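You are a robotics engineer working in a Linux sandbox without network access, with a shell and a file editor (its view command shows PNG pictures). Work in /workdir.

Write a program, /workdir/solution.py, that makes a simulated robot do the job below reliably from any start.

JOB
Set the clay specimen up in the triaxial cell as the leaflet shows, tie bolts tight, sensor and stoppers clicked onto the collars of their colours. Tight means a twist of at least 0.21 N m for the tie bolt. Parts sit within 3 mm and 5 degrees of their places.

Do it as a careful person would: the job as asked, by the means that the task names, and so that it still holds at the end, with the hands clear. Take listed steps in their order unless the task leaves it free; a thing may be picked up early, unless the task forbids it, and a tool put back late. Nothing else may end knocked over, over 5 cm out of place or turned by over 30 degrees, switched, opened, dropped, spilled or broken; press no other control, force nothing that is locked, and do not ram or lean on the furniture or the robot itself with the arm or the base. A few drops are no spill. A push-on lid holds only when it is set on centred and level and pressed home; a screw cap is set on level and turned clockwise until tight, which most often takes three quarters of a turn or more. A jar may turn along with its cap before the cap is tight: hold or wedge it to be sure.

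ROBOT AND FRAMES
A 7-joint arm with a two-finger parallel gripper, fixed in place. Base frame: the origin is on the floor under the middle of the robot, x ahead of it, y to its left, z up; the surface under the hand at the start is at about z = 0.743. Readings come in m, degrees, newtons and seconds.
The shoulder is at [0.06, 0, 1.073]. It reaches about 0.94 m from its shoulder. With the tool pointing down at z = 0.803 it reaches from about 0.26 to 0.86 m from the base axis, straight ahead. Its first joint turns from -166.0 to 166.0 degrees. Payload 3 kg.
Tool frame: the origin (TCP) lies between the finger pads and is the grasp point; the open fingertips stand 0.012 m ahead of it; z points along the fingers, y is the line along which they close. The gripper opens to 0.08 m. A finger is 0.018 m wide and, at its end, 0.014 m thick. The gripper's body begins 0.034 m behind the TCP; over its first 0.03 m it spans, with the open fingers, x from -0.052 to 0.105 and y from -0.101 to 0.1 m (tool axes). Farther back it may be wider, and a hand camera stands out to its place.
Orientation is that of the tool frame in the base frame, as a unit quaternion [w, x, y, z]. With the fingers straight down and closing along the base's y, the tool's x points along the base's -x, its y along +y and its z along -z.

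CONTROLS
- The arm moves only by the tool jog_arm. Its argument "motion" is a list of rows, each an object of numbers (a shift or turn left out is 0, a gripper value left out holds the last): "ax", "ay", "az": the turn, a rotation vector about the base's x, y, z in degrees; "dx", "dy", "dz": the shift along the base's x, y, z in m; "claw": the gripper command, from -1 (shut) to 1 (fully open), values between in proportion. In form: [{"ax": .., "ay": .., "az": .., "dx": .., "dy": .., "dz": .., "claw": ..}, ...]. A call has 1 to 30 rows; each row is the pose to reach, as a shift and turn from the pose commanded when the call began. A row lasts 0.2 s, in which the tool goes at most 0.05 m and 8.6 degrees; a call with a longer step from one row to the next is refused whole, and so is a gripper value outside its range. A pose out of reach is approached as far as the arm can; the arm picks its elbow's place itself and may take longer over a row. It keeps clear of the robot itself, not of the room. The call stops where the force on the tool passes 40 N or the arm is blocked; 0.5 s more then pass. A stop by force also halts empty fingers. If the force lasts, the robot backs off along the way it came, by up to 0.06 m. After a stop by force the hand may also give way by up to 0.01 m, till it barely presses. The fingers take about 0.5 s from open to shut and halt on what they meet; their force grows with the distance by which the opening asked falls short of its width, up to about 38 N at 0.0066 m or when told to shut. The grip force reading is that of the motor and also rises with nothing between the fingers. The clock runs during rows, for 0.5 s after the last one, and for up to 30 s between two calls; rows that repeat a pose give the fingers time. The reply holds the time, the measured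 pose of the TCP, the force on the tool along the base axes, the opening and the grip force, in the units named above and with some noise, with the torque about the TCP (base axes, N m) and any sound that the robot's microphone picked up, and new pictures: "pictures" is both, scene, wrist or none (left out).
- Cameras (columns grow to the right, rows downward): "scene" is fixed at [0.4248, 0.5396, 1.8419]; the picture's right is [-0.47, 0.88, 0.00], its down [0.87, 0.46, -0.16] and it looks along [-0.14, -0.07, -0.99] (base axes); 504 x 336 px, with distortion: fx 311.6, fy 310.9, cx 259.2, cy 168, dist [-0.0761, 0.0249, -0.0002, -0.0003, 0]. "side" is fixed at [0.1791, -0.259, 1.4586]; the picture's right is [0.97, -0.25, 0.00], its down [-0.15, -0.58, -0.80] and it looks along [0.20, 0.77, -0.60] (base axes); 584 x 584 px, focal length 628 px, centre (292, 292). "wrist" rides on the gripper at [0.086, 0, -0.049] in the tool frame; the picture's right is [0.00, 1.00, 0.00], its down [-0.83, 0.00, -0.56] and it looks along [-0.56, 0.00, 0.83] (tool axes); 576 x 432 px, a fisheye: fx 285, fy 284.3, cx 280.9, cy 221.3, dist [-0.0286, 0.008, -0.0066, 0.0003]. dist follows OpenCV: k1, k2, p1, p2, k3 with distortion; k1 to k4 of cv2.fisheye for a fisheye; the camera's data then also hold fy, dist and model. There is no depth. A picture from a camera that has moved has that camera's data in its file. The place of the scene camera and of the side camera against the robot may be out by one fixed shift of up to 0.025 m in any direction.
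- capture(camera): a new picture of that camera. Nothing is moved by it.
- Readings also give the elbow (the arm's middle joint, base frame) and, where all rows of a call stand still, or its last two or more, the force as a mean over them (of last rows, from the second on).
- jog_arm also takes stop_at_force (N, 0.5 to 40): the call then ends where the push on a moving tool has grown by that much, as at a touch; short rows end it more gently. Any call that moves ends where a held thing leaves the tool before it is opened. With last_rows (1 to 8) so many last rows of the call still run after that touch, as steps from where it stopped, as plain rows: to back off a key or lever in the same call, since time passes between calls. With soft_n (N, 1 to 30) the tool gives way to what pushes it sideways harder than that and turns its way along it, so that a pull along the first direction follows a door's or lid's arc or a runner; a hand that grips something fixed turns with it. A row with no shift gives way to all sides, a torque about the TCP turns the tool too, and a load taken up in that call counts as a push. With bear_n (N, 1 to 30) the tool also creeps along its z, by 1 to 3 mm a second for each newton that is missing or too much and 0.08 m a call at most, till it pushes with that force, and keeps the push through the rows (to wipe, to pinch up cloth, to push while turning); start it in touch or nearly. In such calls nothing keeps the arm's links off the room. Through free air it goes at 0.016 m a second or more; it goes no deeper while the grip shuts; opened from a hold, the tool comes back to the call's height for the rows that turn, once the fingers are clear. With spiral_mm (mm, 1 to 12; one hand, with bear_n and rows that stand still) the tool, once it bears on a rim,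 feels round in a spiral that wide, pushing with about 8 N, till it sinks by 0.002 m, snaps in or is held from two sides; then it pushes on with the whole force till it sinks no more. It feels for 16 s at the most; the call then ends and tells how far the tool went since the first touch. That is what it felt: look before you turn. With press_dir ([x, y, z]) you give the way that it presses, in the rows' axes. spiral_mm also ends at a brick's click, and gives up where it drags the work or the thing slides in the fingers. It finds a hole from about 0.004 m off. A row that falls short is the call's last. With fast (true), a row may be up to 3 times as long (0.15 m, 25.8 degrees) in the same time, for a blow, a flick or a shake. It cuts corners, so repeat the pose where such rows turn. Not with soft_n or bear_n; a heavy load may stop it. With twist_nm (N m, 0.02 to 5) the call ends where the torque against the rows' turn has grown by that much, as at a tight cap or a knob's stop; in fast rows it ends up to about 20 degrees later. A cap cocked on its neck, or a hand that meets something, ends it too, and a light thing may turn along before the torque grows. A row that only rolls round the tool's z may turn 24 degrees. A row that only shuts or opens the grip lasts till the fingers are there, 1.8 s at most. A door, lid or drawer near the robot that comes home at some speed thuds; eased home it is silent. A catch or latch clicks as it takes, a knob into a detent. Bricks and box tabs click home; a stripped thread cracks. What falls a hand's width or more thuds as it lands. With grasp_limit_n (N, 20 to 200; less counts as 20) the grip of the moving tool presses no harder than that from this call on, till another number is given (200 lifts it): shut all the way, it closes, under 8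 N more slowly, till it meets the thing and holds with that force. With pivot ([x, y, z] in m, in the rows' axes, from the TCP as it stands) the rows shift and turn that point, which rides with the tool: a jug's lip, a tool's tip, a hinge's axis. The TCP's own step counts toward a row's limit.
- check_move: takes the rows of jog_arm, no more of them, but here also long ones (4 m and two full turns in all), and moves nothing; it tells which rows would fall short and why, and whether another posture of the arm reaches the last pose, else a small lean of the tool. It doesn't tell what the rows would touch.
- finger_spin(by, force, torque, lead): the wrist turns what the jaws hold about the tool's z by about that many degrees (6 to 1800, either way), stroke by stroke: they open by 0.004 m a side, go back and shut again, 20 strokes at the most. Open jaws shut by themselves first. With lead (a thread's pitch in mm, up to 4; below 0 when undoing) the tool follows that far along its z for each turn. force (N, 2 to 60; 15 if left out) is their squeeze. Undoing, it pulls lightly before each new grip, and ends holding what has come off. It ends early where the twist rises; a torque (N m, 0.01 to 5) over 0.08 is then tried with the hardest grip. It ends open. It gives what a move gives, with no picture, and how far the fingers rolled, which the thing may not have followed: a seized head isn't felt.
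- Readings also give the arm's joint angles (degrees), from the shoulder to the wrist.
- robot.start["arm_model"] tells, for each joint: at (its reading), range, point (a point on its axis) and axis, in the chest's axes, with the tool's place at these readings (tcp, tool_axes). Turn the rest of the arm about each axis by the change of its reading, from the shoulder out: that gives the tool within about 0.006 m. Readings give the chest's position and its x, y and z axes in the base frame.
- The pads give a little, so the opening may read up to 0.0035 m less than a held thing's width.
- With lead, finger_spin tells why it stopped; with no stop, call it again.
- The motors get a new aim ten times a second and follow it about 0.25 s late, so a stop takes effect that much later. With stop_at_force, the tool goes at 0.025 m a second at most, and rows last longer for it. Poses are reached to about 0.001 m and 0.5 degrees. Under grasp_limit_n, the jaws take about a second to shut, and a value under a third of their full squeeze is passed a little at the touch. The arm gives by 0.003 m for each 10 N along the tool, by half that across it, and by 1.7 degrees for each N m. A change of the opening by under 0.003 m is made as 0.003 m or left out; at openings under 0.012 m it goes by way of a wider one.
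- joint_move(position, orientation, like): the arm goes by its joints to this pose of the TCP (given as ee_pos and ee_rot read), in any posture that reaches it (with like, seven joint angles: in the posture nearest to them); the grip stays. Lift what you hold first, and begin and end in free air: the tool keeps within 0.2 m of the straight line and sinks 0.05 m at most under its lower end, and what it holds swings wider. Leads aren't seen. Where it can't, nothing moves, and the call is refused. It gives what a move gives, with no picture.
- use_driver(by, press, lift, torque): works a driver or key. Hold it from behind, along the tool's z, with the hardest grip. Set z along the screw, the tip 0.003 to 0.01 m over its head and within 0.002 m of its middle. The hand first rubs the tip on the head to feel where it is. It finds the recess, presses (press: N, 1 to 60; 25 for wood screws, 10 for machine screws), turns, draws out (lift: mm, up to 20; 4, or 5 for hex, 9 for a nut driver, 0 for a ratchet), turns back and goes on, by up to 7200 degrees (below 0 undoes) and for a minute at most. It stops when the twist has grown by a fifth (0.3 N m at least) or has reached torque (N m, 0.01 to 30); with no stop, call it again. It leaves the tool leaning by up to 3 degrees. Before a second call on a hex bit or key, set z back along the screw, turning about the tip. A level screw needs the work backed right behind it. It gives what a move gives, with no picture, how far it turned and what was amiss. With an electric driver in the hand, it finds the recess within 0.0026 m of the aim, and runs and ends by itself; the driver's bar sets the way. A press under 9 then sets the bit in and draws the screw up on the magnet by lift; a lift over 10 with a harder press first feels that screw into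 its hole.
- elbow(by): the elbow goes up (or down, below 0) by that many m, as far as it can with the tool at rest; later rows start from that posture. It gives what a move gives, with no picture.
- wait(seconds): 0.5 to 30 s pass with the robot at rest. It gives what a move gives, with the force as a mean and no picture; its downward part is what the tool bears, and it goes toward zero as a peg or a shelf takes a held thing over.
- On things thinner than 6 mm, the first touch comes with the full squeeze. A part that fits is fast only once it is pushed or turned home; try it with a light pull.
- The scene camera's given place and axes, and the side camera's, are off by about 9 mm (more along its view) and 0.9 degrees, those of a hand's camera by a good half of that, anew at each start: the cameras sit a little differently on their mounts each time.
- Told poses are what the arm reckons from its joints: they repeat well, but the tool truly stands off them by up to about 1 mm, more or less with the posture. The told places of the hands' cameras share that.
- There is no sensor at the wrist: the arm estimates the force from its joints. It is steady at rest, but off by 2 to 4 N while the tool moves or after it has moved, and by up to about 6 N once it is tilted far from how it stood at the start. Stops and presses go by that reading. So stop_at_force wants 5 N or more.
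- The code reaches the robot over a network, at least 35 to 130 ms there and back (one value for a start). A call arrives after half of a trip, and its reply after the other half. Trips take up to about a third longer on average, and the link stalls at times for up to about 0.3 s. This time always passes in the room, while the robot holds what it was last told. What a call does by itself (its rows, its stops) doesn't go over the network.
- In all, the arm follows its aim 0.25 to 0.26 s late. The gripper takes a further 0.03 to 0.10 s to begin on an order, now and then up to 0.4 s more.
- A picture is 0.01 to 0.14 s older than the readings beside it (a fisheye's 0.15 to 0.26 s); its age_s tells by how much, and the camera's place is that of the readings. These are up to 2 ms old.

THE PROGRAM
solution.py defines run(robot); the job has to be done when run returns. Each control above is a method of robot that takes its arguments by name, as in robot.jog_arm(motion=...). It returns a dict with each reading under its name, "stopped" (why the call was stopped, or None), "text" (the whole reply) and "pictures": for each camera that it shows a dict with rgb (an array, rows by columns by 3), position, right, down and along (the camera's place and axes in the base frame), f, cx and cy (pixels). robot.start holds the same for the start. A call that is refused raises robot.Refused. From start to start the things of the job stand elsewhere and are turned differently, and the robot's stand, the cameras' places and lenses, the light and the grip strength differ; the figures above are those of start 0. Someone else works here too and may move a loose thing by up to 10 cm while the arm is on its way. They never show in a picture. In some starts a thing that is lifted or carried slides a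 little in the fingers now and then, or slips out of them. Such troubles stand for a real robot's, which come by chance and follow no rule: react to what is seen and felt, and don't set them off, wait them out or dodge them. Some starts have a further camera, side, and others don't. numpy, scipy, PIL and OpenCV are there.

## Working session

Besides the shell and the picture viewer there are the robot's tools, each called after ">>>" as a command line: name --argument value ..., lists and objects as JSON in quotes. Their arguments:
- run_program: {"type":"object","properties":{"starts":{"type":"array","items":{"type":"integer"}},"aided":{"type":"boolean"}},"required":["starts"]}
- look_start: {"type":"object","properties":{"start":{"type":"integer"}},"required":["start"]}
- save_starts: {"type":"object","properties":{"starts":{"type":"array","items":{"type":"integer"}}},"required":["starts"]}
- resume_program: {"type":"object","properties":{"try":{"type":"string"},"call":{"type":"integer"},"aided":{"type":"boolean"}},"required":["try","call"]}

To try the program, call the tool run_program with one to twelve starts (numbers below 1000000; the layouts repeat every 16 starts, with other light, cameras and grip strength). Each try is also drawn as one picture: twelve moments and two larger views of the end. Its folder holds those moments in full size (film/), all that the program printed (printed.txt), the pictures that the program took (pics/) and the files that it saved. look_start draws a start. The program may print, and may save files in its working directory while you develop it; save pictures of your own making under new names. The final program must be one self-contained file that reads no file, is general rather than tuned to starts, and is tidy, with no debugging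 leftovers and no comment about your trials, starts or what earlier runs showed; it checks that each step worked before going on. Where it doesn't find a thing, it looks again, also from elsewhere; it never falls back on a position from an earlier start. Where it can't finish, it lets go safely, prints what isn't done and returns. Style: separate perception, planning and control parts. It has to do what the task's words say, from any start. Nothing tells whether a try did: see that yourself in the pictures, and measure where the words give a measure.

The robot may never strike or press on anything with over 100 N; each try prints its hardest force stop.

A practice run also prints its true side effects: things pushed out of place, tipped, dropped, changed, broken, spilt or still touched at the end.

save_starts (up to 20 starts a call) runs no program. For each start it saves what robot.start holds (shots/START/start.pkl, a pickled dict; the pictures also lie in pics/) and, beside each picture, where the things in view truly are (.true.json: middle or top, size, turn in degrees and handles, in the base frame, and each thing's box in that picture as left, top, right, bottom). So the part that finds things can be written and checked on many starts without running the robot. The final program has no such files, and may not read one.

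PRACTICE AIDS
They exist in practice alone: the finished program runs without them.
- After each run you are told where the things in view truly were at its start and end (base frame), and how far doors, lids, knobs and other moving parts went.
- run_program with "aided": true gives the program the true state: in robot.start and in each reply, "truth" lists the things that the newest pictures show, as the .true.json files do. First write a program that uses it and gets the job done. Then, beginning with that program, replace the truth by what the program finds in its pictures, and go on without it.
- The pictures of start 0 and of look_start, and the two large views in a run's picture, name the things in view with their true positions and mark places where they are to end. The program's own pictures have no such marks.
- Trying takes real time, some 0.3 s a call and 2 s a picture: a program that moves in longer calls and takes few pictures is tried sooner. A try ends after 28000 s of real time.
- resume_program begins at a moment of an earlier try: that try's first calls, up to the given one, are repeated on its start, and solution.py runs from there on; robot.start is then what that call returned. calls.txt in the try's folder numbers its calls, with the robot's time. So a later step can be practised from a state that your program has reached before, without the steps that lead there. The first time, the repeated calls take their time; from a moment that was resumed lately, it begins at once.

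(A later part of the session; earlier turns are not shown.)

```bash
cd /workdir && ls && wc -l src/* && cat mk.sh
```

```text
calls.py
ctl.py
drop.py
dv.py
ed.py
exp1.py
exp2.py
exp3.py
exp4.py
exp5.py
geo.py
inh.py
jolt.py
mk.sh
old
ov.py
pics
pics.py
r.sh
rec.py
rep.py
replay.py
runs
shots
slides.py
solution.py
spins.py
src
start0
stats.py
tmp
trk.py
turns.py
   121 src/a_base.py
   205 src/b_solids.py
    74 src/c_parts.py
    63 src/c_things.py
   176 src/d_view.py
   203 src/e_fit.py
   370 src/f_scene.py
   450 src/g_plan.py
    90 src/h_arm.py
   411 src/i_job.py
  2163 total
#!/bin/bash
# usage: mk.sh extra files...
cd /workdir; cat src/*.py "$@" > solution.py; python3 -c "import ast;ast.parse(open('solution.py').read())"
```

```bash
cd /workdir && cat src/a_base.py src/b_solids.py src/c_parts.py src/c_things.py
```

```text
"""Sets a clay specimen up in a triaxial cell, in the order that the leaflet shows.

Sections: geometry, the parts' shapes, perception, planning, control, the job.
Lengths are in metres and angles in degrees; a pose is a 4 x 4 matrix in the base frame.
"""
import collections
import contextlib
import copy
import functools
import heapq
import itertools
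from dataclasses import dataclass, field

import cv2
import numpy as np
from scipy import ndimage
from scipy.spatial.transform import Rotation

MM = 0.001
UP = np.array([0.0, 0.0, 1.0])


class Failure(Exception):
    """A step could not be done."""


# ======================================================================================
# Geometry
# ======================================================================================

def pose(position=(0, 0, 0), rotation=np.eye(3)):
    T = np.eye(4)
    T[:3, :3] = rotation
    T[:3, 3] = position
    return T


def turn(x=0.0, y=0.0, z=0.0):
    """The rotation matrix of a rotation vector."""
    return cv2.Rodrigues(np.radians([float(x), float(y), float(z)]))[0]


def turn_vector(R):
    return Rotation.from_matrix(R).as_rotvec(degrees=True)


def inverse(T):
    return pose(-T[:3, :3].T @ T[:3, 3], T[:3, :3].T)


def apply(T, points):
    return np.asarray(points, float) @ T[:3, :3].T + T[:3, 3]


def shifted(T, shift):
    return pose(T[:3, 3] + shift, T[:3, :3])


def raised(T, by):
    return shifted(T, by * UP)


def turned_about(T, point, R):
    return pose(point - R @ point, R) @ T


def at_height(T, z):
    return raised(T, z - T[2, 3])


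def unit(v):
    return v / (np.linalg.norm(v, axis=-1, keepdims=True) + 1e-12)


def heading(v):
    return float(np.degrees(np.arctan2(v[1], v[0])))


def direction(angle):
    return turn(z=angle)[:, 0]


def wrap(angle, period=360.0):
    return (angle + period / 2) % period - period / 2


def angle_between(a, b):
    return float(np.degrees(np.arctan2(np.linalg.norm(np.cross(a, b)), np.dot(a, b))))


def aligning(a, b):
    """The smallest rotation that takes direction a to direction b."""
    return turn(*(unit(np.cross(a, b)) * angle_between(a, b)))


def tilt(T):
    return angle_between(T[:3, 2], UP)


def is_lying(T):
    return 45 < tilt(T) < 135


def distance(A, B):
    return float(np.linalg.norm(A[:3, 3] - B[:3, 3]))


def flat_distance(A, B):
    return float(np.linalg.norm(A[:2, 3] - B[:2, 3]))


def between(A, B, share):
    w = turn_vector(B[:3, :3] @ A[:3, :3].T)
    return pose(A[:3, 3] + share * (B[:3, 3] - A[:3, 3]), turn(*(share * w)) @ A[:3, :3])


def hand_rotation(yaw, pitch=0.0):
    """Fingers down and the camera looking toward yaw; pitch swings the fingers that way."""
    return turn(z=yaw) @ turn(y=180.0 - pitch)


# ======================================================================================
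# Shapes
# ======================================================================================

class Drum:
    """An upright cylinder or tube in a part's own frame, given in millimetres."""

    def __init__(self, radius, bottom, top, at=(0, 0), bore=0.0, colour=None, edges="bts"):
        self.radius, self.bottom, self.top, self.bore = radius * MM, bottom * MM, top * MM, bore * MM
        self.at = np.array(at, float) * MM
        self.colour = colour
        self.edges = edges  # which edges show: b(ottom), t(op), s(ides), i(nner top)

    def ring(self, radius, z, spacing):
        a = np.linspace(0, 2 * np.pi, max(8, int(2 * np.pi * radius / spacing)), endpoint=False)
        c, s = np.cos(a), np.sin(a)
        return np.c_[self.at[0] + radius * c, self.at[1] + radius * s, z + 0 * a], np.c_[-s, c, 0 * a]

    def outline(self, eye, spacing):
        """Runs of edge points with their tangents, as seen from the eye."""
        rings = {"b": (self.radius, self.bottom), "t": (self.radius, self.top), "i": (self.bore, self.top)}
        runs = [self.ring(*rings[edge], spacing) for edge in self.edges if edge in rings]
        toward = eye[:2] - self.at
        if "s" in self.edges and np.linalg.norm(toward) > 1.05 * self.radius:
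            half = np.arccos(self.radius / np.linalg.norm(toward))
            for a in np.arctan2(toward[1], toward[0]) + np.array([-half, half]):
                foot = self.at + self.radius * np.array([np.cos(a), np.sin(a)])
                runs.append(line_run(np.r_[foot, self.bottom], np.r_[foot, self.top], spacing))
        return runs

    def hides(self, points, eye, grow):
        ray, offset = eye - points, points[:, :2] - self.at
        a = (ray[:, :2] ** 2).sum(1) + 1e-14
        b = (ray[:, :2] * offset).sum(1)
        square = b * b - a * ((offset ** 2).sum(1) - (self.radius + grow) ** 2)
        root = np.sqrt(np.maximum(square, 0))
        ends = (np.array([[self.bottom - grow], [self.top + grow]]) - points[:, 2]) / (ray[:, 2] + 1e-12)
        enter = np.maximum(np.maximum((-b - root) / a, ends.min(0)), 0)
        leave = np.minimum(np.minimum((-b + root) / a, ends.max(0)), 1)
        return (square > 0) & (enter < leave)

    def gap_to(self, points):
        r = np.linalg.norm(points[:, :2] - self.at, axis=1)
        across = np.maximum(r - self.radius, self.bore - r if self.bore else -1)
        along = np.maximum(points[:, 2] - self.top, self.bottom - points[:, 2])
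        return outside_distance(np.c_[across, along])

    def skin(self, spacing):
        """Points on the surface."""
        count = max(1, int(np.ceil((self.top - self.bottom) / spacing)))
        rings = [(self.radius, z) for z in np.linspace(self.bottom, self.top, count + 1)]
        rings += itertools.product(np.arange(self.radius - spacing, self.bore, -spacing), (self.bottom, self.top))
        return np.vstack([self.ring(r, z, spacing)[0] for r, z in rings])

    def core(self):
        """Points well inside, which show the solid's colour from any side."""
        r = (self.radius + self.bore) / 2
        heights = self.bottom + np.array([0.3, 0.7]) * (self.top - self.bottom)
        return np.vstack([self.ring(r, z, 1.0)[0] for z in heights])


class Sphere(Drum):
    """A polished ball that rests on its frame's origin."""

    def __init__(self, radius):
        super().__init__(radius, 0, 2 * radius, colour="glint")

    def core(self):
        """Points near the top, where the lamps are mirrored."""
        return self.ring(0.25 * self.radius, 1.45 * self.radius, 1.0)[0]

    def outline(self, eye, spacing):
        points, tangents = self.ring(self.radius, 0.0, spacing)
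        R = aligning(UP, eye - self.radius * UP)
        return [(points @ R.T + self.radius * UP, tangents @ R.T)]

    def hides(self, points, eye, grow):
        ray, offset = unit(eye - points), self.radius * UP - points
        nearest = np.maximum((ray * offset).sum(1), 0)[:, None] * ray
        return np.linalg.norm(offset - nearest, axis=1) < 0.98 * self.radius + grow


class Block:
    """A box in a part's own frame, given in millimetres."""

    def __init__(self, low, high, colour=None, edges="t"):
        self.low, self.high = np.array(low, float) * MM, np.array(high, float) * MM
        self.colour = colour
        self.edges = edges  # which edges show: b(ottom), t(op)

    def outline(self, eye, spacing):
        (x0, y0, z0), (x1, y1, z1) = self.low, self.high
        runs = []
        for edge in self.edges:
            z = z1 if edge == "t" else z0
            corners = np.array([[x0, y0, z], [x1, y0, z], [x1, y1, z], [x0, y1, z]])
            runs += [line_run(corners[i - 1], corners[i], spacing) for i in range(4)]
        return runs

    def hides(self, points, eye, grow):
        ends = (np.array([[self.low - grow], [self.high + grow]]) - points) / (eye - points + 1e-12)
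        return np.maximum(ends.min(0).max(1), 0) < np.minimum(ends.max(0).min(1), 1)

    def gap_to(self, points):
        return outside_distance(np.maximum(points - self.high, self.low - points))

    def skin(self, spacing):
        counts = np.ceil((self.high - self.low) / spacing).astype(int) + 1
        points = grid(*map(np.linspace, self.low, self.high, counts))
        return points[self.gap_to(points) > -1e-9]

    def core(self):
        return self.low + grid([0.1, 0.3, 0.7, 0.9], [0.25, 0.75], [0.9]) * (self.high - self.low)


class Easel(Block):
    """A box whose front leans back, so that its top edge stands at y = back."""

    def __init__(self, low, high, back):
        super().__init__(low, high)
        self.back = back * MM
        self.front = unit(np.array([0, self.low[2] - self.high[2], self.back - self.low[1]]))

    def outline(self, eye, spacing):
        (x0, y0, z0), (x1, _, z1) = self.low, self.high
        corners = np.array([[x0, y0, z0], [x1, y0, z0], [x1, self.back, z1], [x0, self.back, z1]])
        return [line_run(corners[i - 1], corners[i], spacing) for i in range(4)]

    def hides(self, points, eye, grow):
        before, eye_before = (points - self.low) @ self.front, (eye - self.low) @ self.front
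        through = points + (before / (before - eye_before + 1e-12))[:, None] * (eye - points)
        return (before * np.sign(eye_before) < -MM) & (super().gap_to(through) < grow)

    def gap_to(self, points):
        return np.maximum(super().gap_to(points), (points - self.low) @ self.front)


class Lines:
    """Straight edges without a body: each path is a list of corners in millimetres."""

    colour = None

    def __init__(self, *paths):
        self.paths = [np.array(path, float) * MM for path in paths]

    def outline(self, eye, spacing):
        return [line_run(a, b, spacing) for path in self.paths for a, b in zip(path, path[1:])]

    def hides(self, points, eye, grow):
        return np.zeros(len(points), bool)


def grid(*axes):
    return np.stack(np.meshgrid(*axes, indexing="ij"), -1).reshape(-1, len(axes))


def line_run(start, end, spacing):
    count = max(1, int(np.linalg.norm(end - start) / spacing))
    shares = (np.arange(count)[:, None] + 0.5) / count
    return start + shares * (end - start), np.tile(unit(end - start), (count, 1))


def outside_distance(excess):
    return np.linalg.norm(np.maximum(excess, 0), axis=1) + np.minimum(excess.max(1), 0)


class Shape:
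    """A rigid thing made of drums and blocks."""

    def __init__(self, *solids, fused=(), clear=False):
        self.solids = solids + tuple(fused)
        self.fused = fused  # solids cast in one piece, with no edges between their tops
        self.clear = clear  # its own far edges show through it

    def outline(self, eye, spacing):
        """The edge points that the eye sees, and their tangents."""
        runs = [run for solid in self.solids for run in solid.outline(eye, spacing)]
        points, tangents = (np.vstack(column) for column in zip(*runs))
        seen = self.clear | ~self.hides(points, eye, -0.1 * MM)
        for solid in self.fused:
            seen &= (solid.gap_to(points - 0.2 * MM * UP) > -0.1 * MM) | (solid.gap_to(points) > 0.1 * MM)
        return points[seen], tangents[seen]

    def hides(self, points, eye, grow):
        return np.any([solid.hides(points, eye, grow) for solid in self.solids], axis=0)

    def gap_to(self, points):
        return np.min([solid.gap_to(points) for solid in self.solids], axis=0)

    def skin(self, spacing):
        return np.vstack([solid.skin(spacing) for solid in self.solids])

    def points(self):
        return self.skin(10 * MM)

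    def middle(self):
        return (self.points.min(0) + self.points.max(0)) / 2

    def radius(self):
        return np.linalg.norm(self.points - self.middle, axis=1).max()


# The cell base's frame: origin on the bench under the pedestal, y away from the collars.
LUG_ANGLES = (90, 210, 330)
LUGS = [62 * direction(angle)[:2] for angle in LUG_ANGLES]
COLLARS = [(-50, -101.9), (0, -101.9), (50, -101.9)]

BASE = Shape(
    Block((-79, -124, 0), (79, 81.7, 11)),
    Drum(44.2, 30.3, 33.3, edges="bt"),
    Drum(19, 33.3, 44, edges="t"),
    Block((-69.3, -117.4, 11), (69.3, -86.2, 29), colour="brass"),
    *[Drum(13, 29, 30.3, at, edges="t") for at in COLLARS],
    *[Drum(4.2, 30.3, 46, at, edges="") for at in COLLARS],
    fused=[Drum(54.8, 11, 30, bore=45, colour="blue", edges="ts")]
    + [Drum(12.3, 11, 30, at, edges="ts") for at in LUGS])
DISC = Shape(Drum(18.8, 0.2, 6))
SPECIMEN = Shape(Drum(18.9, 0.2, 75.8, colour="clay"))
PLATEN = Shape(Drum(18.7, 0.2, 15.8, colour="brass"))
WALL = Shape(Drum(50, 0, 130, bore=44.8, edges="btsi"), clear=True)
HEAD = Shape(
    Drum(16.8, 15.5, 41.8, bore=8.3, edges="ts"),
    fused=[Drum(54.8, 4, 15.2, bore=20, colour="blue")]
    + [Drum(12.3, 4, 15.2, at, bore=6, colour="blue") for at in LUGS])
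BOLT = Shape(
    Drum(3.7, 1, 152.6, edges="s"),
    Drum(8.5, 152.6, 160.3, edges="b"),
    Drum(14, 160.3, 174.6, colour="black", edges="bs"),
    Drum(13.3, 174.6, 175.2, edges="t"))
PISTON = Shape(Drum(6, 0, 75.5, edges="bs"), Drum(11.9, 75.5, 89, bore=4.8, edges="btsi"))
BALL = Shape(Sphere(7.9))
DIMPLE = Shape(Drum(4.8, 0, 1.6, edges="t"))  # what the ball rests in, in the ball's frame


def plug(length, colour):
    """A stopper or the sensor: a steel socket, mouth down, under a coloured cap."""
    return Shape(Drum(9.9, 0.2, 15.7, edges="bs"), Drum(10.9, 15.7, length - 2, colour=colour, edges="bs"),
                 Drum(9.1, length - 2, length - 0.2, edges="t"))


# The holder's frame: origin on the bench under its board, y toward the bolts.
HOLDER_DISCS = [(-85.5, -28.5, 22), (-10.5, -28.5, 22)]
HOLDER_BOLTS = [(-60.5, 34.5, 10), (-0.5, 34.5, 10), (59.5, 34.5, 10)]
HOLDER_BALL = (60, -28.5, 24.5)
HOLDER_PLACES = {DISC: HOLDER_DISCS, BOLT: HOLDER_BOLTS, BALL: [HOLDER_BALL]}
HOLDER = Shape(
    Block((-135, -60, 0), (135, 60, 10)),
    Block((-121, 14, 10), (83.5, 54, 45.3)),
    Drum(5.7, 44, 45.5, (-106, 34), edges="t"),
    Drum(8.5, 10, 27, HOLDER_BALL[:2], edges="s"),
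    *[Drum(10, 10, 21.5, place[:2], edges="") for place in HOLDER_DISCS])

# The leaflet's frame: origin on the bench under the middle of its lower edge, y toward its back.
LEAFLET = Shape(Easel((-210, 0, 5), (210, 193, 264), back=149))


def fingers(gap):
    """The two fingers in the tool frame."""
    half = gap / MM / 2
    steps = [((-9, 0, -7), (9, 15, 12)), ((-10, 6, -18), (10, 23, -7)), ((-10.5, 7, -34), (10.5, 27, -18))]
    return [Block((x0, y, z0), (x1, y + y1 - y0, z1))
            for (x0, y0, z0), (x1, y1, z1) in steps for y in (half + y0, -half - y1)]


PALM = [Block((-22, -102, -60), (22, 102, -34)), Block((-30, -104, -108), (30, 104, -60))]
WRIST = [
    Block((-52, -30, -110), (-22, 30, -45.5)),
    Block((22, -22, -110), (97, 22, -43)),
    Block((97, -22, -105), (116, 22, -58)),
    Block((-28, -100, -155), (28, 100, -108)),
    Drum(48, -290, -100)]
OPEN_PADS = Shape(Lines(*[np.array(path) * (1, side, 1) + (0, 0.3, 0) for side in (1, -1) for path in (
    [(8.8, 41, 10.2), (8.8, 49.2, 10.2), (8.8, 49.5, -4.85)],
    [(8.8, 41, -4.85), (8.8, 48.5, -4.85), (-8.8, 48.5, -4.85), (-8.8, 41, -4.85)])]))


@dataclass(eq=False)
class Thing:
    """Something on the bench. Its pose is None while it is not known."""

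    name: str
    shape: Shape
    pose: np.ndarray = field(default=None, init=False)
    last_seen: np.ndarray = field(default=None, init=False)  # its pose before it was lost
    carrier: object = field(default=None, init=False)  # the thing that it sits in, if not the bench
    sure = 0.4  # the least match score at which it counts as seen


@dataclass(eq=False)
class Part(Thing):
    """A part of the cell, and how it is handled. Sizes in millimetres, along its own axis."""

    length: float
    width: float  # between the fingers
    hold: float  # where the fingers take it
    seat: tuple  # its place in the cell base's frame
    rise: float = 12  # how far over its seat it is free
    lip: float = 5  # a touch higher over its seat than this means that it has landed on an edge
    depth: float = 3  # how far ahead of the TCP the held point lies
    rim: float = 0  # how far from the axis it is held
    squeeze: float = 200  # N
    turns: tuple = tuple(range(0, 360, 15))  # the turns about the axis at which it fits
    reversible: bool = False
    rolls: bool = False  # it may lie on its side
    sure: float = 0.4
    seated: bool = field(default=False, init=False)


LUG_TO_LUG = 132 * MM  # how far over its seat a tie bolt has its tip in the head's lug
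THREAD = 7.4 * MM  # how far it is screwed in from its seat
THREAD_PITCH = 1.25  # mm


def cell_parts():
    """The parts by their kind, in the leaflet's order."""
    def disc(name, height):
        return Part(name, DISC, 6.3, 38, 3.2, (0, 0, height), depth=9.6, reversible=True)

    def push_fit(name, length, colour, hold):
        return Part(name, plug(length, colour), length, 22, hold, None, rise=22, rolls=True, sure=0.35)

    return {
        "stack": [
            disc("lower porous disc", 44),
            Part("clay specimen", SPECIMEN, 76, 38, 60, (0, 0, 50.3), squeeze=20, reversible=True, rolls=True),
            disc("upper porous disc", 126.3),
            Part("top platen", PLATEN, 16, 38, 9, (0, 0, 132.6), depth=6, reversible=True)],
        "wall": [Part("cell wall", WALL, 130, 5, 118, (0, 0, 30), rise=132, lip=2.2, rim=47.4, reversible=True,
                      rolls=True, sure=0.2)],
        "head": [Part("cell head", HEAD, 42, 34, 31, (0, 0, 156), lip=2.6, turns=(0, 120, 240))],
        "bolts": [Part(f"tie bolt {number}", BOLT, 176, 28, 168.5, (*lug, 26), rise=154, lip=2.6, depth=6, rolls=True,
                       sure=0.38) for number, lug in enumerate(LUGS, 1)],
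        "piston": [Part("loading piston", PISTON, 89, 24, 82, (0, 0, 148.6), rise=57, lip=47.2, rolls=True, sure=0.35)],
        "ball": [Part("steel ball", BALL, 16, 16, 8, (0, 0, 236), depth=8, sure=0.33)],
        "plugs": [push_fit("blue stopper", 38, "blue", 27), push_fit("pressure sensor", 52, "black", 34),
                  push_fit("red stopper", 38, "red", 27)],
    }
```

```bash
cd /workdir && cat src/d_view.py src/e_fit.py
```

```text
# ======================================================================================
# Perception
# ======================================================================================

FAINT_EDGE = 0.04  # a relative change of colour per pixel that the grain can make too
OPPONENTS = np.array([[0.58, 0.58, 0.58], [1.2, -1.2, 0], [0.7, 0.7, -1.4]], np.float32).T  # hue counts more


def sample(image, pixels):
    """Bilinear samples of an image at any array of pixels; zero outside of it."""
    flat = np.asarray(pixels, np.float32).reshape(-1, 2)
    width = 1024
    padded = np.vstack([flat, np.zeros((width - len(flat) % width, 2), np.float32)])
    values = cv2.remap(image, padded.reshape(-1, width, 2), None, cv2.INTER_LINEAR)
    return values.reshape((-1,) + image.shape[2:])[:len(flat)].reshape(pixels.shape[:-1] + image.shape[2:])


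def ramp(value, low, high):
    return np.clip((value - low) / (high - low), 0, 1)


def edge_directions(rgb):
    """For each pixel the doubled angle of its edge as a vector, near zero where no edge is."""
    image = np.log(cv2.GaussianBlur(rgb, (0, 0), 0.6) + 20) @ OPPONENTS
    gx, gy = (cv2.Sobel(image, cv2.CV_32F, *order, scale=1 / 8) for order in ((1, 0), (0, 1)))
    xx, yy, xy = (cv2.GaussianBlur(g.sum(2), (0, 0), 1.0) for g in (gx * gx, gy * gy, gx * gy))
    return np.dstack([xx - yy, 2 * xy]) / (xx + yy + 2 * np.median(xx + yy))[..., None]


def colour_maps(rgb, valid):
    """For each colour of the parts, how much each pixel looks like it (0 to 1)."""
    usual = np.median(rgb[valid > 0], axis=0)
    r, g, b = np.moveaxis(np.log(rgb + 4) - 0.5 * np.log(usual / usual.mean()), 2, 0)
    light = rgb.mean(2) / usual.mean()
    maps = {
        "blue": ramp(b - r, 0.25, 0.6) * ramp(b - g, 0.05, 0.2),
        "red": ramp(r - g, 0.45, 0.65) * ramp(g - b, 0.6, 0.4),
        "clay": ramp(r - g, 0.1, 0.22) * ramp(r - g, 0.65, 0.52) * ramp(g - b, -0.06, 0.04) * ramp(light, 1.05, 0.85),
        "brass": np.maximum(ramp(g - b, 0.25, 0.42) * ramp(r - g, -0.05, 0.1), ramp(light, 1.4, 1.7)),
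        "black": ramp(light, 0.85, 0.65) * ramp(np.abs(r - b + 0.04), 0.35, 0.2),
        "glint": ramp(cv2.dilate(cv2.morphologyEx(light, cv2.MORPH_TOPHAT, np.ones((7, 7))), None), 0.25, 0.5),
    }
    return {name: (value * valid).astype(np.float32) for name, value in maps.items()}


def is_hidden(points, eye, things):
    """Which points have one of the things, given as (shape, pose), between them and the eye."""
    hidden = np.zeros(len(points), bool)
    rays = unit(points - eye)
    for shape, T in things:
        near = np.linalg.norm(np.cross(rays, apply(T, shape.middle) - eye), axis=1) < shape.radius + MM
        if near.any():
            back = inverse(T)
            hidden[near] |= shape.hides(apply(back, points[near]), apply(back, eye), MM)
    return hidden


class View:
    """A picture with its camera. `cover` lists what hides a share of it, as (shape, pose)."""

    def __init__(self, picture):
        axes = np.array([picture["right"], picture["down"], picture["along"]], float).T
        self.told = pose(picture["position"], Rotation.from_matrix(axes).as_matrix())
        self.pose = self.told
        self.focal = np.array([picture["f"], picture.get("fy", picture["f"])])
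        self.centre = np.array([picture["cx"], picture["cy"]])
        self.lens = np.array(picture.get("dist", np.zeros(5)), float)
        self.fisheye = picture.get("model") == "fisheye"
        self.tool, self.cover = None, []
        rgb = np.asarray(picture["rgb"], np.float32)
        self.rgb = cv2.GaussianBlur(rgb, (0, 0), 0.7)
        self.valid = self.lit_area(rgb)
        self.edges = edge_directions(self.rgb) * self.valid[..., None]
        self.colours = colour_maps(self.rgb, self.valid)

    def lit_area(self, rgb):
        """1 where the lens draws the room, 0 in the black corners and at the border."""
        labels, _ = ndimage.label(cv2.blur(rgb.max(2), (5, 5)) < 12)
        corners = labels[[0, 0, -1, -1], [0, -1, 0, -1]]
        lit = ~np.isin(labels, corners[corners > 0])
        return ndimage.binary_erosion(lit, iterations=8).astype(np.float32)

    @property
    def eye(self):
        return self.pose[:3, 3]

    def carried_to(self, tool, hidden_by):
        """The view as if the tool had stood elsewhere, with all that hides things moved along."""
        view, move = copy.copy(self), tool @ inverse(self.tool)
        view.tool, view.pose = tool, move @ self.pose
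        view.cover = [(shape, move @ T) for shape, T in self.cover + hidden_by]
        return view

    def pixels(self, local):
        """Pixels of points given in the camera's axes."""
        x, y, z, k = local[..., 0], local[..., 1], local[..., 2], self.lens
        r = np.hypot(x, y) + 1e-9
        if self.fisheye:
            angle = np.minimum(np.arctan2(r, z), 1.5)
            t = angle * angle
            scale = angle * (1 + t * (k[0] + t * (k[1] + t * (k[2] + t * k[3])))) / r
        else:
            z = np.maximum(z, 0.4 * r)
            t = (r / z) ** 2
            scale = (1 + t * (k[0] + t * (k[1] + t * k[4]))) / z
        return local[..., :2] * scale[..., None] * self.focal + self.centre

    def project(self, points):
        return self.pixels(apply(inverse(self.pose), points))

    def shows(self, points, hidden_by=()):
        """Which points lie in the picture with nothing in front of them."""
        inside = sample(self.valid, self.project(points)) > 0.99
        return inside & ~is_hidden(points, self.eye, list(self.cover) + list(hidden_by))

    def pixel_size(self, point):
        return float(np.linalg.norm(point - self.eye) / self.focal[0])

    def normals(self, points, tangents):
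        """The pixels of edge points, and the directions across the edge there."""
        pixels = self.project(points)
        along = unit(self.project(points + 1e-4 * tangents) - pixels)
        return pixels, np.stack([along[..., 1], -along[..., 0]], -1)

    def nearest_edges(self, pixels, normals, reach):
        """How far along each normal the likeliest edge lies, and its weight from 0 to 1."""
        steps = np.arange(-np.ceil(2 * reach) - 1.5, np.ceil(2 * reach) + 1.6, 0.5)
        along = np.stack([-normals[:, 1], normals[:, 0]], -1)
        across = pixels[:, None] + steps[:, None] * normals[:, None]
        profile = np.mean([sample(self.rgb, across + t * along[:, None]) for t in (-1.5, 0, 1.5)], axis=0)
        slope = np.linalg.norm((profile[:, 2:] - profile[:, :-2]) @ OPPONENTS, axis=2)
        slope /= profile.mean((1, 2))[:, None] + 20
        before, here, after = slope[:, :-2], slope[:, 1:-1], slope[:, 2:]
        merit = ((here >= before) & (here > after)) * np.sqrt(here) * here ** 2 / (here ** 2 + FAINT_EDGE ** 2)
        merit *= np.exp(-0.5 * (steps[2:-2] / reach) ** 2)
        best = np.arange(len(pixels)), merit.argmax(1)
        curve = np.minimum(before[best] - 2 * here[best] + after[best], -1e-9)
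        offsets = steps[2:-2][best[1]] + np.clip(0.25 * (before[best] - after[best]) / curve, -0.5, 0.5)
        return offsets, (merit[best] > 0) * here[best] ** 2 / (here[best] ** 2 + FAINT_EDGE ** 2)


class EdgeMatch:
    """A shape's outline in one view, tied to the edges found near it."""

    def __init__(self, view, shape, T, reach, hidden_by=()):
        spacing = 2.5 * view.pixel_size(T[:3, 3])
        points, tangents = shape.outline(apply(inverse(T), view.eye), spacing)
        seen = view.shows(apply(T, points), hidden_by) | (shape is OPEN_PADS)
        self.view, self.points, self.share = view, points[seen], seen.mean()
        pixels, self.normals = view.normals(apply(T, self.points), tangents[seen] @ T[:3, :3].T)
        self.offsets, self.weights = view.nearest_edges(pixels, self.normals, reach)
        self.found = pixels + self.offsets[:, None] * self.normals

    def errors(self, T):
        return ((self.view.project(apply(T, self.points)) - self.found) * self.normals).sum(1)


def robust_solve(errors, values, weights, slack, scale):
    """Gauss-Newton steps on pixel errors, outliers set aside; slack bounds each value loosely."""
    base = errors(values)
    J = np.array([errors(values + 0.02 * e) - base for e in np.eye(len(values))]).T / 0.02
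    prior = np.diag(1 / np.square(slack))
    step = np.zeros(len(values))
    for _ in range(4):
        w = weights / (1 + ((base + J @ step) / scale) ** 2) ** 2
        step = -np.linalg.solve(J.T @ (J * w[:, None]) + prior, J.T @ (w * base) + prior @ values)
    return values + step


def nudged(T, values, about=None):
    """T shifted by values[:3] (mm) and turned by values[3:] about a point (its origin)."""
    about = T[:3, 3] if about is None else about
    R = turn(*values[3:6])
    return pose(about + values[:3] * MM - R @ about, R) @ T


FIXED = 1e-4
ON_BENCH = (20, 20, FIXED, FIXED, FIXED, 10)  # slack of a fit: shifts in mm, then turns
LEANING = (5, 5, FIXED, 2, 2, FIXED)
ANY_WAY = (5, 5, 5, 3, 3, 10)


def fit(shape, T, views, slack=ON_BENCH, reaches=(3, 2, 1.5, 1, 1), hidden_by=(), axes=None):
    """The pose near T at which the outline lies on the pictures' edges.

    The slack is given along the axes of the pose `axes`, and the shape turns about its origin.
    """
    axes = pose(T[:3, 3]) if axes is None else axes
    local = inverse(axes) @ T
    values = np.zeros(6)
    for reach in reaches:
        matches = [EdgeMatch(view, shape, axes @ nudged(local, values), reach, hidden_by) for view in views]

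        def errors(trial):
            moved = axes @ nudged(local, trial)
            return np.concatenate([match.errors(moved) for match in matches])

        weights = np.concatenate([match.weights for match in matches])
        values = robust_solve(errors, values, weights, slack, reach)
    return axes @ nudged(local, values)


def colour_scores(shape, T, shifts, view):
    """How well the shape's colours show, for each shift of it."""
    scores = [sample(view.colours[solid.colour], view.project(apply(T, solid.core()) + shifts[:, None])).mean(1)
              for solid in shape.solids if solid.colour]
    return np.mean(scores, axis=0) if scores else np.ones(len(shifts))


def edge_support(shape, T, shifts, view, hidden_by, spacing):
    """How long a stretch of the outline has edges under it, for each shift, and how long a stretch is in view."""
    points, tangents = shape.outline(apply(inverse(T), view.eye), spacing)
    points, tangents = apply(T, points), tangents @ T[:3, :3].T
    seen = view.shows(points, hidden_by)
    if seen.mean() < 0.25 and seen.sum() * spacing < 80 * view.pixel_size(T[:3, 3]):
        return np.zeros(len(shifts)), 0.0
    points, tangents = points[seen], tangents[seen]
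    nx, ny = view.normals(points, tangents)[1].T
    weights = 1 - (unit(points - view.eye) * tangents).sum(1) ** 2  # foreshortened edges count less
    found = sample(view.edges, view.project(points + shifts[:, None]))
    return found[..., 0] @ (weights * (nx * nx - ny * ny)) + found[..., 1] @ (weights * 2 * nx * ny), weights.sum()


def match_scores(shape, T, shifts, views, hidden_by=(), spacing=4.0):
    """How well the pictures bear out the shape at T (0 to 1), for each shift of it."""
    edge, colour, total = np.zeros(len(shifts)), np.zeros(len(shifts)), 1e-9
    for view in views:
        found, shown = edge_support(shape, T, shifts, view, hidden_by, spacing * view.pixel_size(T[:3, 3]))
        if shown:
            edge, colour, total = edge + found, colour + shown * colour_scores(shape, T, shifts, view), total + shown
    return edge / total * (0.3 + 0.7 * ramp(colour / total, 0.05, 0.5))


def match_score(shape, T, views, hidden_by=()):
    return float(match_scores(shape, T, np.zeros((1, 3)), views, hidden_by, spacing=2.5)[0])


def steps_about_zero(reach, step):
    return np.arange(-round(reach / step), round(reach / step) + 1) * step


def square_of_shifts(reach, step):
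    return grid(steps_about_zero(reach, step), steps_about_zero(reach, step), [0.0])


def best_match(shape, poses, shifts, views, hidden_by=()):
    """The best of the poses under all the shifts, as (score, pose)."""
    results = []
    for T in poses:
        scores = match_scores(shape, T, shifts, views, hidden_by)
        results.append((float(scores.max()), shifted(T, shifts[scores.argmax()])))
    return max(results, key=lambda result: result[0])


def find_base(view, bench):
    """The cell base in one picture: a blue ring round a steel middle, as (score, pose)."""
    places = grid(np.arange(-1.0, 1.0, 0.006), np.arange(-1.0, 1.0, 0.006), [bench + 30 * MM])
    places = places[(np.linalg.norm(places[:, :2], axis=1) < 1.0) & view.shows(places)]
    spokes = np.array([direction(angle) for angle in range(0, 360, 30)])
    ring, middle = (sample(view.colours["blue"], view.project(places[:, None] + radius * spokes)).mean(1)
                    for radius in (50 * MM, 30 * MM))
    merit, results = ring - middle, []
    for _ in range(3):
        centre = places[merit.argmax()]
        merit[np.linalg.norm(places - centre, axis=1) < 0.05] = -1
        poses = [pose(centre - 30 * MM * UP, turn(z=yaw)) for yaw in range(0, 360, 3)]
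        _, T = best_match(BASE, poses, square_of_shifts(0.009, 0.003), [view])
        T = fit(BASE, T, [view], slack=(20, 20, 5, FIXED, FIXED, 10))
        results.append((match_score(BASE, T, [view]), T))
    return max(results, key=lambda result: result[0])


def calibrate(views, base, correction, mount, afresh):
    """How the hand's camera truly sits, and the base's pose, from views of the base and the open fingers."""
    values = np.r_[np.zeros(6), correction[:3, 3] / MM, turn_vector(correction[:3, :3])]
    slack = (30, 30, 30, FIXED, FIXED, 10, 8, 8, 15, 1, 1, 1)

    def adopt(trial):
        change = pose(trial[6:9] * MM, turn(*trial[9:]))
        for view in views:
            view.pose = view.told @ change
        return change, nudged(base, trial)

    def solve(on_base, on_pads, scale):
        def errors(trial):
            moved = adopt(trial)[1]
            return np.concatenate([match.errors(moved) for match in on_base]
                                  + [match.errors(match.view.told @ inverse(mount)) for match in on_pads])

        weights = np.concatenate([match.weights for match in on_base] + [0.3 * match.weights for match in on_pads])
        return robust_solve(errors, values, weights, slack, scale)

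    if afresh:  # the camera may be too far out for the views to agree, so each is first matched by itself
        scores, poses = zip(*(find_moved(BASE, base, [view], 0.03, 4) for view in views))
        ties = [EdgeMatch(view, BASE, T, 2) for view, score, T in zip(views, scores, poses)
                if score > max(scores) - 0.25]
        for scale in (30, 10, 3):
            values = solve(ties, [], scale)
    for reach in (10, 8, 6) * afresh + (4, 3, 2, 1.5, 1, 1):
        T = adopt(values)[1]
        values = solve([EdgeMatch(view, BASE, T, min(reach, 3)) for view in views],
                       [EdgeMatch(view, OPEN_PADS, view.told @ inverse(mount), reach) for view in views], reach)
    return adopt(values)


def best_views(views, point, count):
    """The views that show the point from nearest by."""
    showing = [view for view in views if view.shows(point[None])[0]]
    return sorted(showing, key=lambda view: view.pixel_size(point))[:count]


def share_shown(shape, T, view, hidden_by):
    points, _ = shape.outline(apply(inverse(T), view.eye), 3 * MM)
    return view.shows(apply(T, points), hidden_by).mean()


def candidates(shape, rests, places, views, hidden_by=(), count=4, slack=ON_BENCH):
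    """The likeliest poses of a shape that rests at one of the places, as (score, pose), best first.

    A rest is a pose over a place, with the shape's coloured body above that place.
    """
    coloured = [solid for solid in shape.solids if solid.colour]
    if coloured:
        cores = [apply(rest, coloured[0].core()) for rest in rests]
        probes = np.unique(np.round([core.mean(0) + 0.7 * (core[0] - core.mean(0)) for core in cores], 2), axis=0)
        shown = [sample(view.colours[coloured[0].colour], view.project(places[:, None] + probes[:8])).mean(1)
                 for view in views]
        places = places[np.sort(shown, axis=0)[-min(2, len(views))] > 0.4]
    tiles = np.unique(np.floor(places[:, :2] / 0.06), axis=0, return_inverse=True)[1].ravel()
    rough = []
    for tile in np.unique(tiles):
        here = places[tiles == tile]
        centre = here.mean(0)
        near = best_views(views, centre + 0.03 * UP, 4)
        rough.append(best_match(shape, [shifted(rest, centre) for rest in rests], here - centre, near, hidden_by))
    results, tried = [], []
    for _, T in sorted(rough, key=lambda result: -result[0]):
        place = T[:3, 3] - next(rest for rest in rests if np.allclose(rest[:3, :3], T[:3, :3]))[:3, 3]
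        if len(results) < count and all(np.linalg.norm(place - other) > 0.02 for other in tried):
            tried.append(place)
            near = best_views(views, place + 0.03 * UP, 6) or views
            _, T = best_match(shape, [shifted(rest, place) for rest in rests], square_of_shifts(0.006, 0.0015),
                              near, hidden_by)
            T = fit(shape, T, near, slack, hidden_by=hidden_by)
            evidence = sum(share_shown(shape, T, view, hidden_by) for view in near)
            results.append((match_score(shape, T, near, hidden_by) * min(evidence / 2, 1.0), T))
    return sorted(results, key=lambda result: -result[0])


def find_moved(shape, before, views, reach=0.12, angle=40):
    """A large thing that has been shifted and turned by up to so much, as (score, pose)."""
    poses = [before @ pose(rotation=turn(z=yaw)) for yaw in steps_about_zero(angle, 2)]
    _, T = best_match(shape, poses, square_of_shifts(reach, 0.003), best_views(views, before[:3, 3], 2) or views)
    T = fit(shape, T, views, reaches=(5, 3, 2, 1.5, 1))
    return match_score(shape, T, views), T


def find_leaflet(views, base):
    """The leaflet on its stand behind the base, as (score, pose)."""
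    poses = [base @ pose((0, 0.15, 0), turn(z=yaw)) for yaw in np.arange(-12, 13, 1.5)]
    _, T = best_match(LEAFLET, poses, square_of_shifts(0.25, 0.005), best_views(views, poses[0][:3, 3], 3))
    T = fit(LEAFLET, T, views, reaches=(5, 3, 2, 1.5, 1))
    return match_score(LEAFLET, T, views), T


def find_holder(places, views, hidden_by):
    """The parts holder, from the bolts that stand in it, as (score, pose)."""
    results = [(0.0, None)]
    for _, bolt in candidates(BOLT, [pose(10 * MM * UP)], places, views, hidden_by, slack=LEANING):
        foot = bolt[:3, 3]
        poses = [pose(foot, turn(z=yaw)) @ pose(-MM * np.array(place))
                 for yaw in range(0, 360, 2) for place in HOLDER_BOLTS]
        near = best_views(views, foot, 3) or views
        _, T = best_match(HOLDER, poses, square_of_shifts(0.002, 0.002), near, hidden_by)
        T = fit(HOLDER, T, views, hidden_by=hidden_by)
        results.append((match_score(HOLDER, T, near, hidden_by), T))
    return max(results, key=lambda result: result[0])
```

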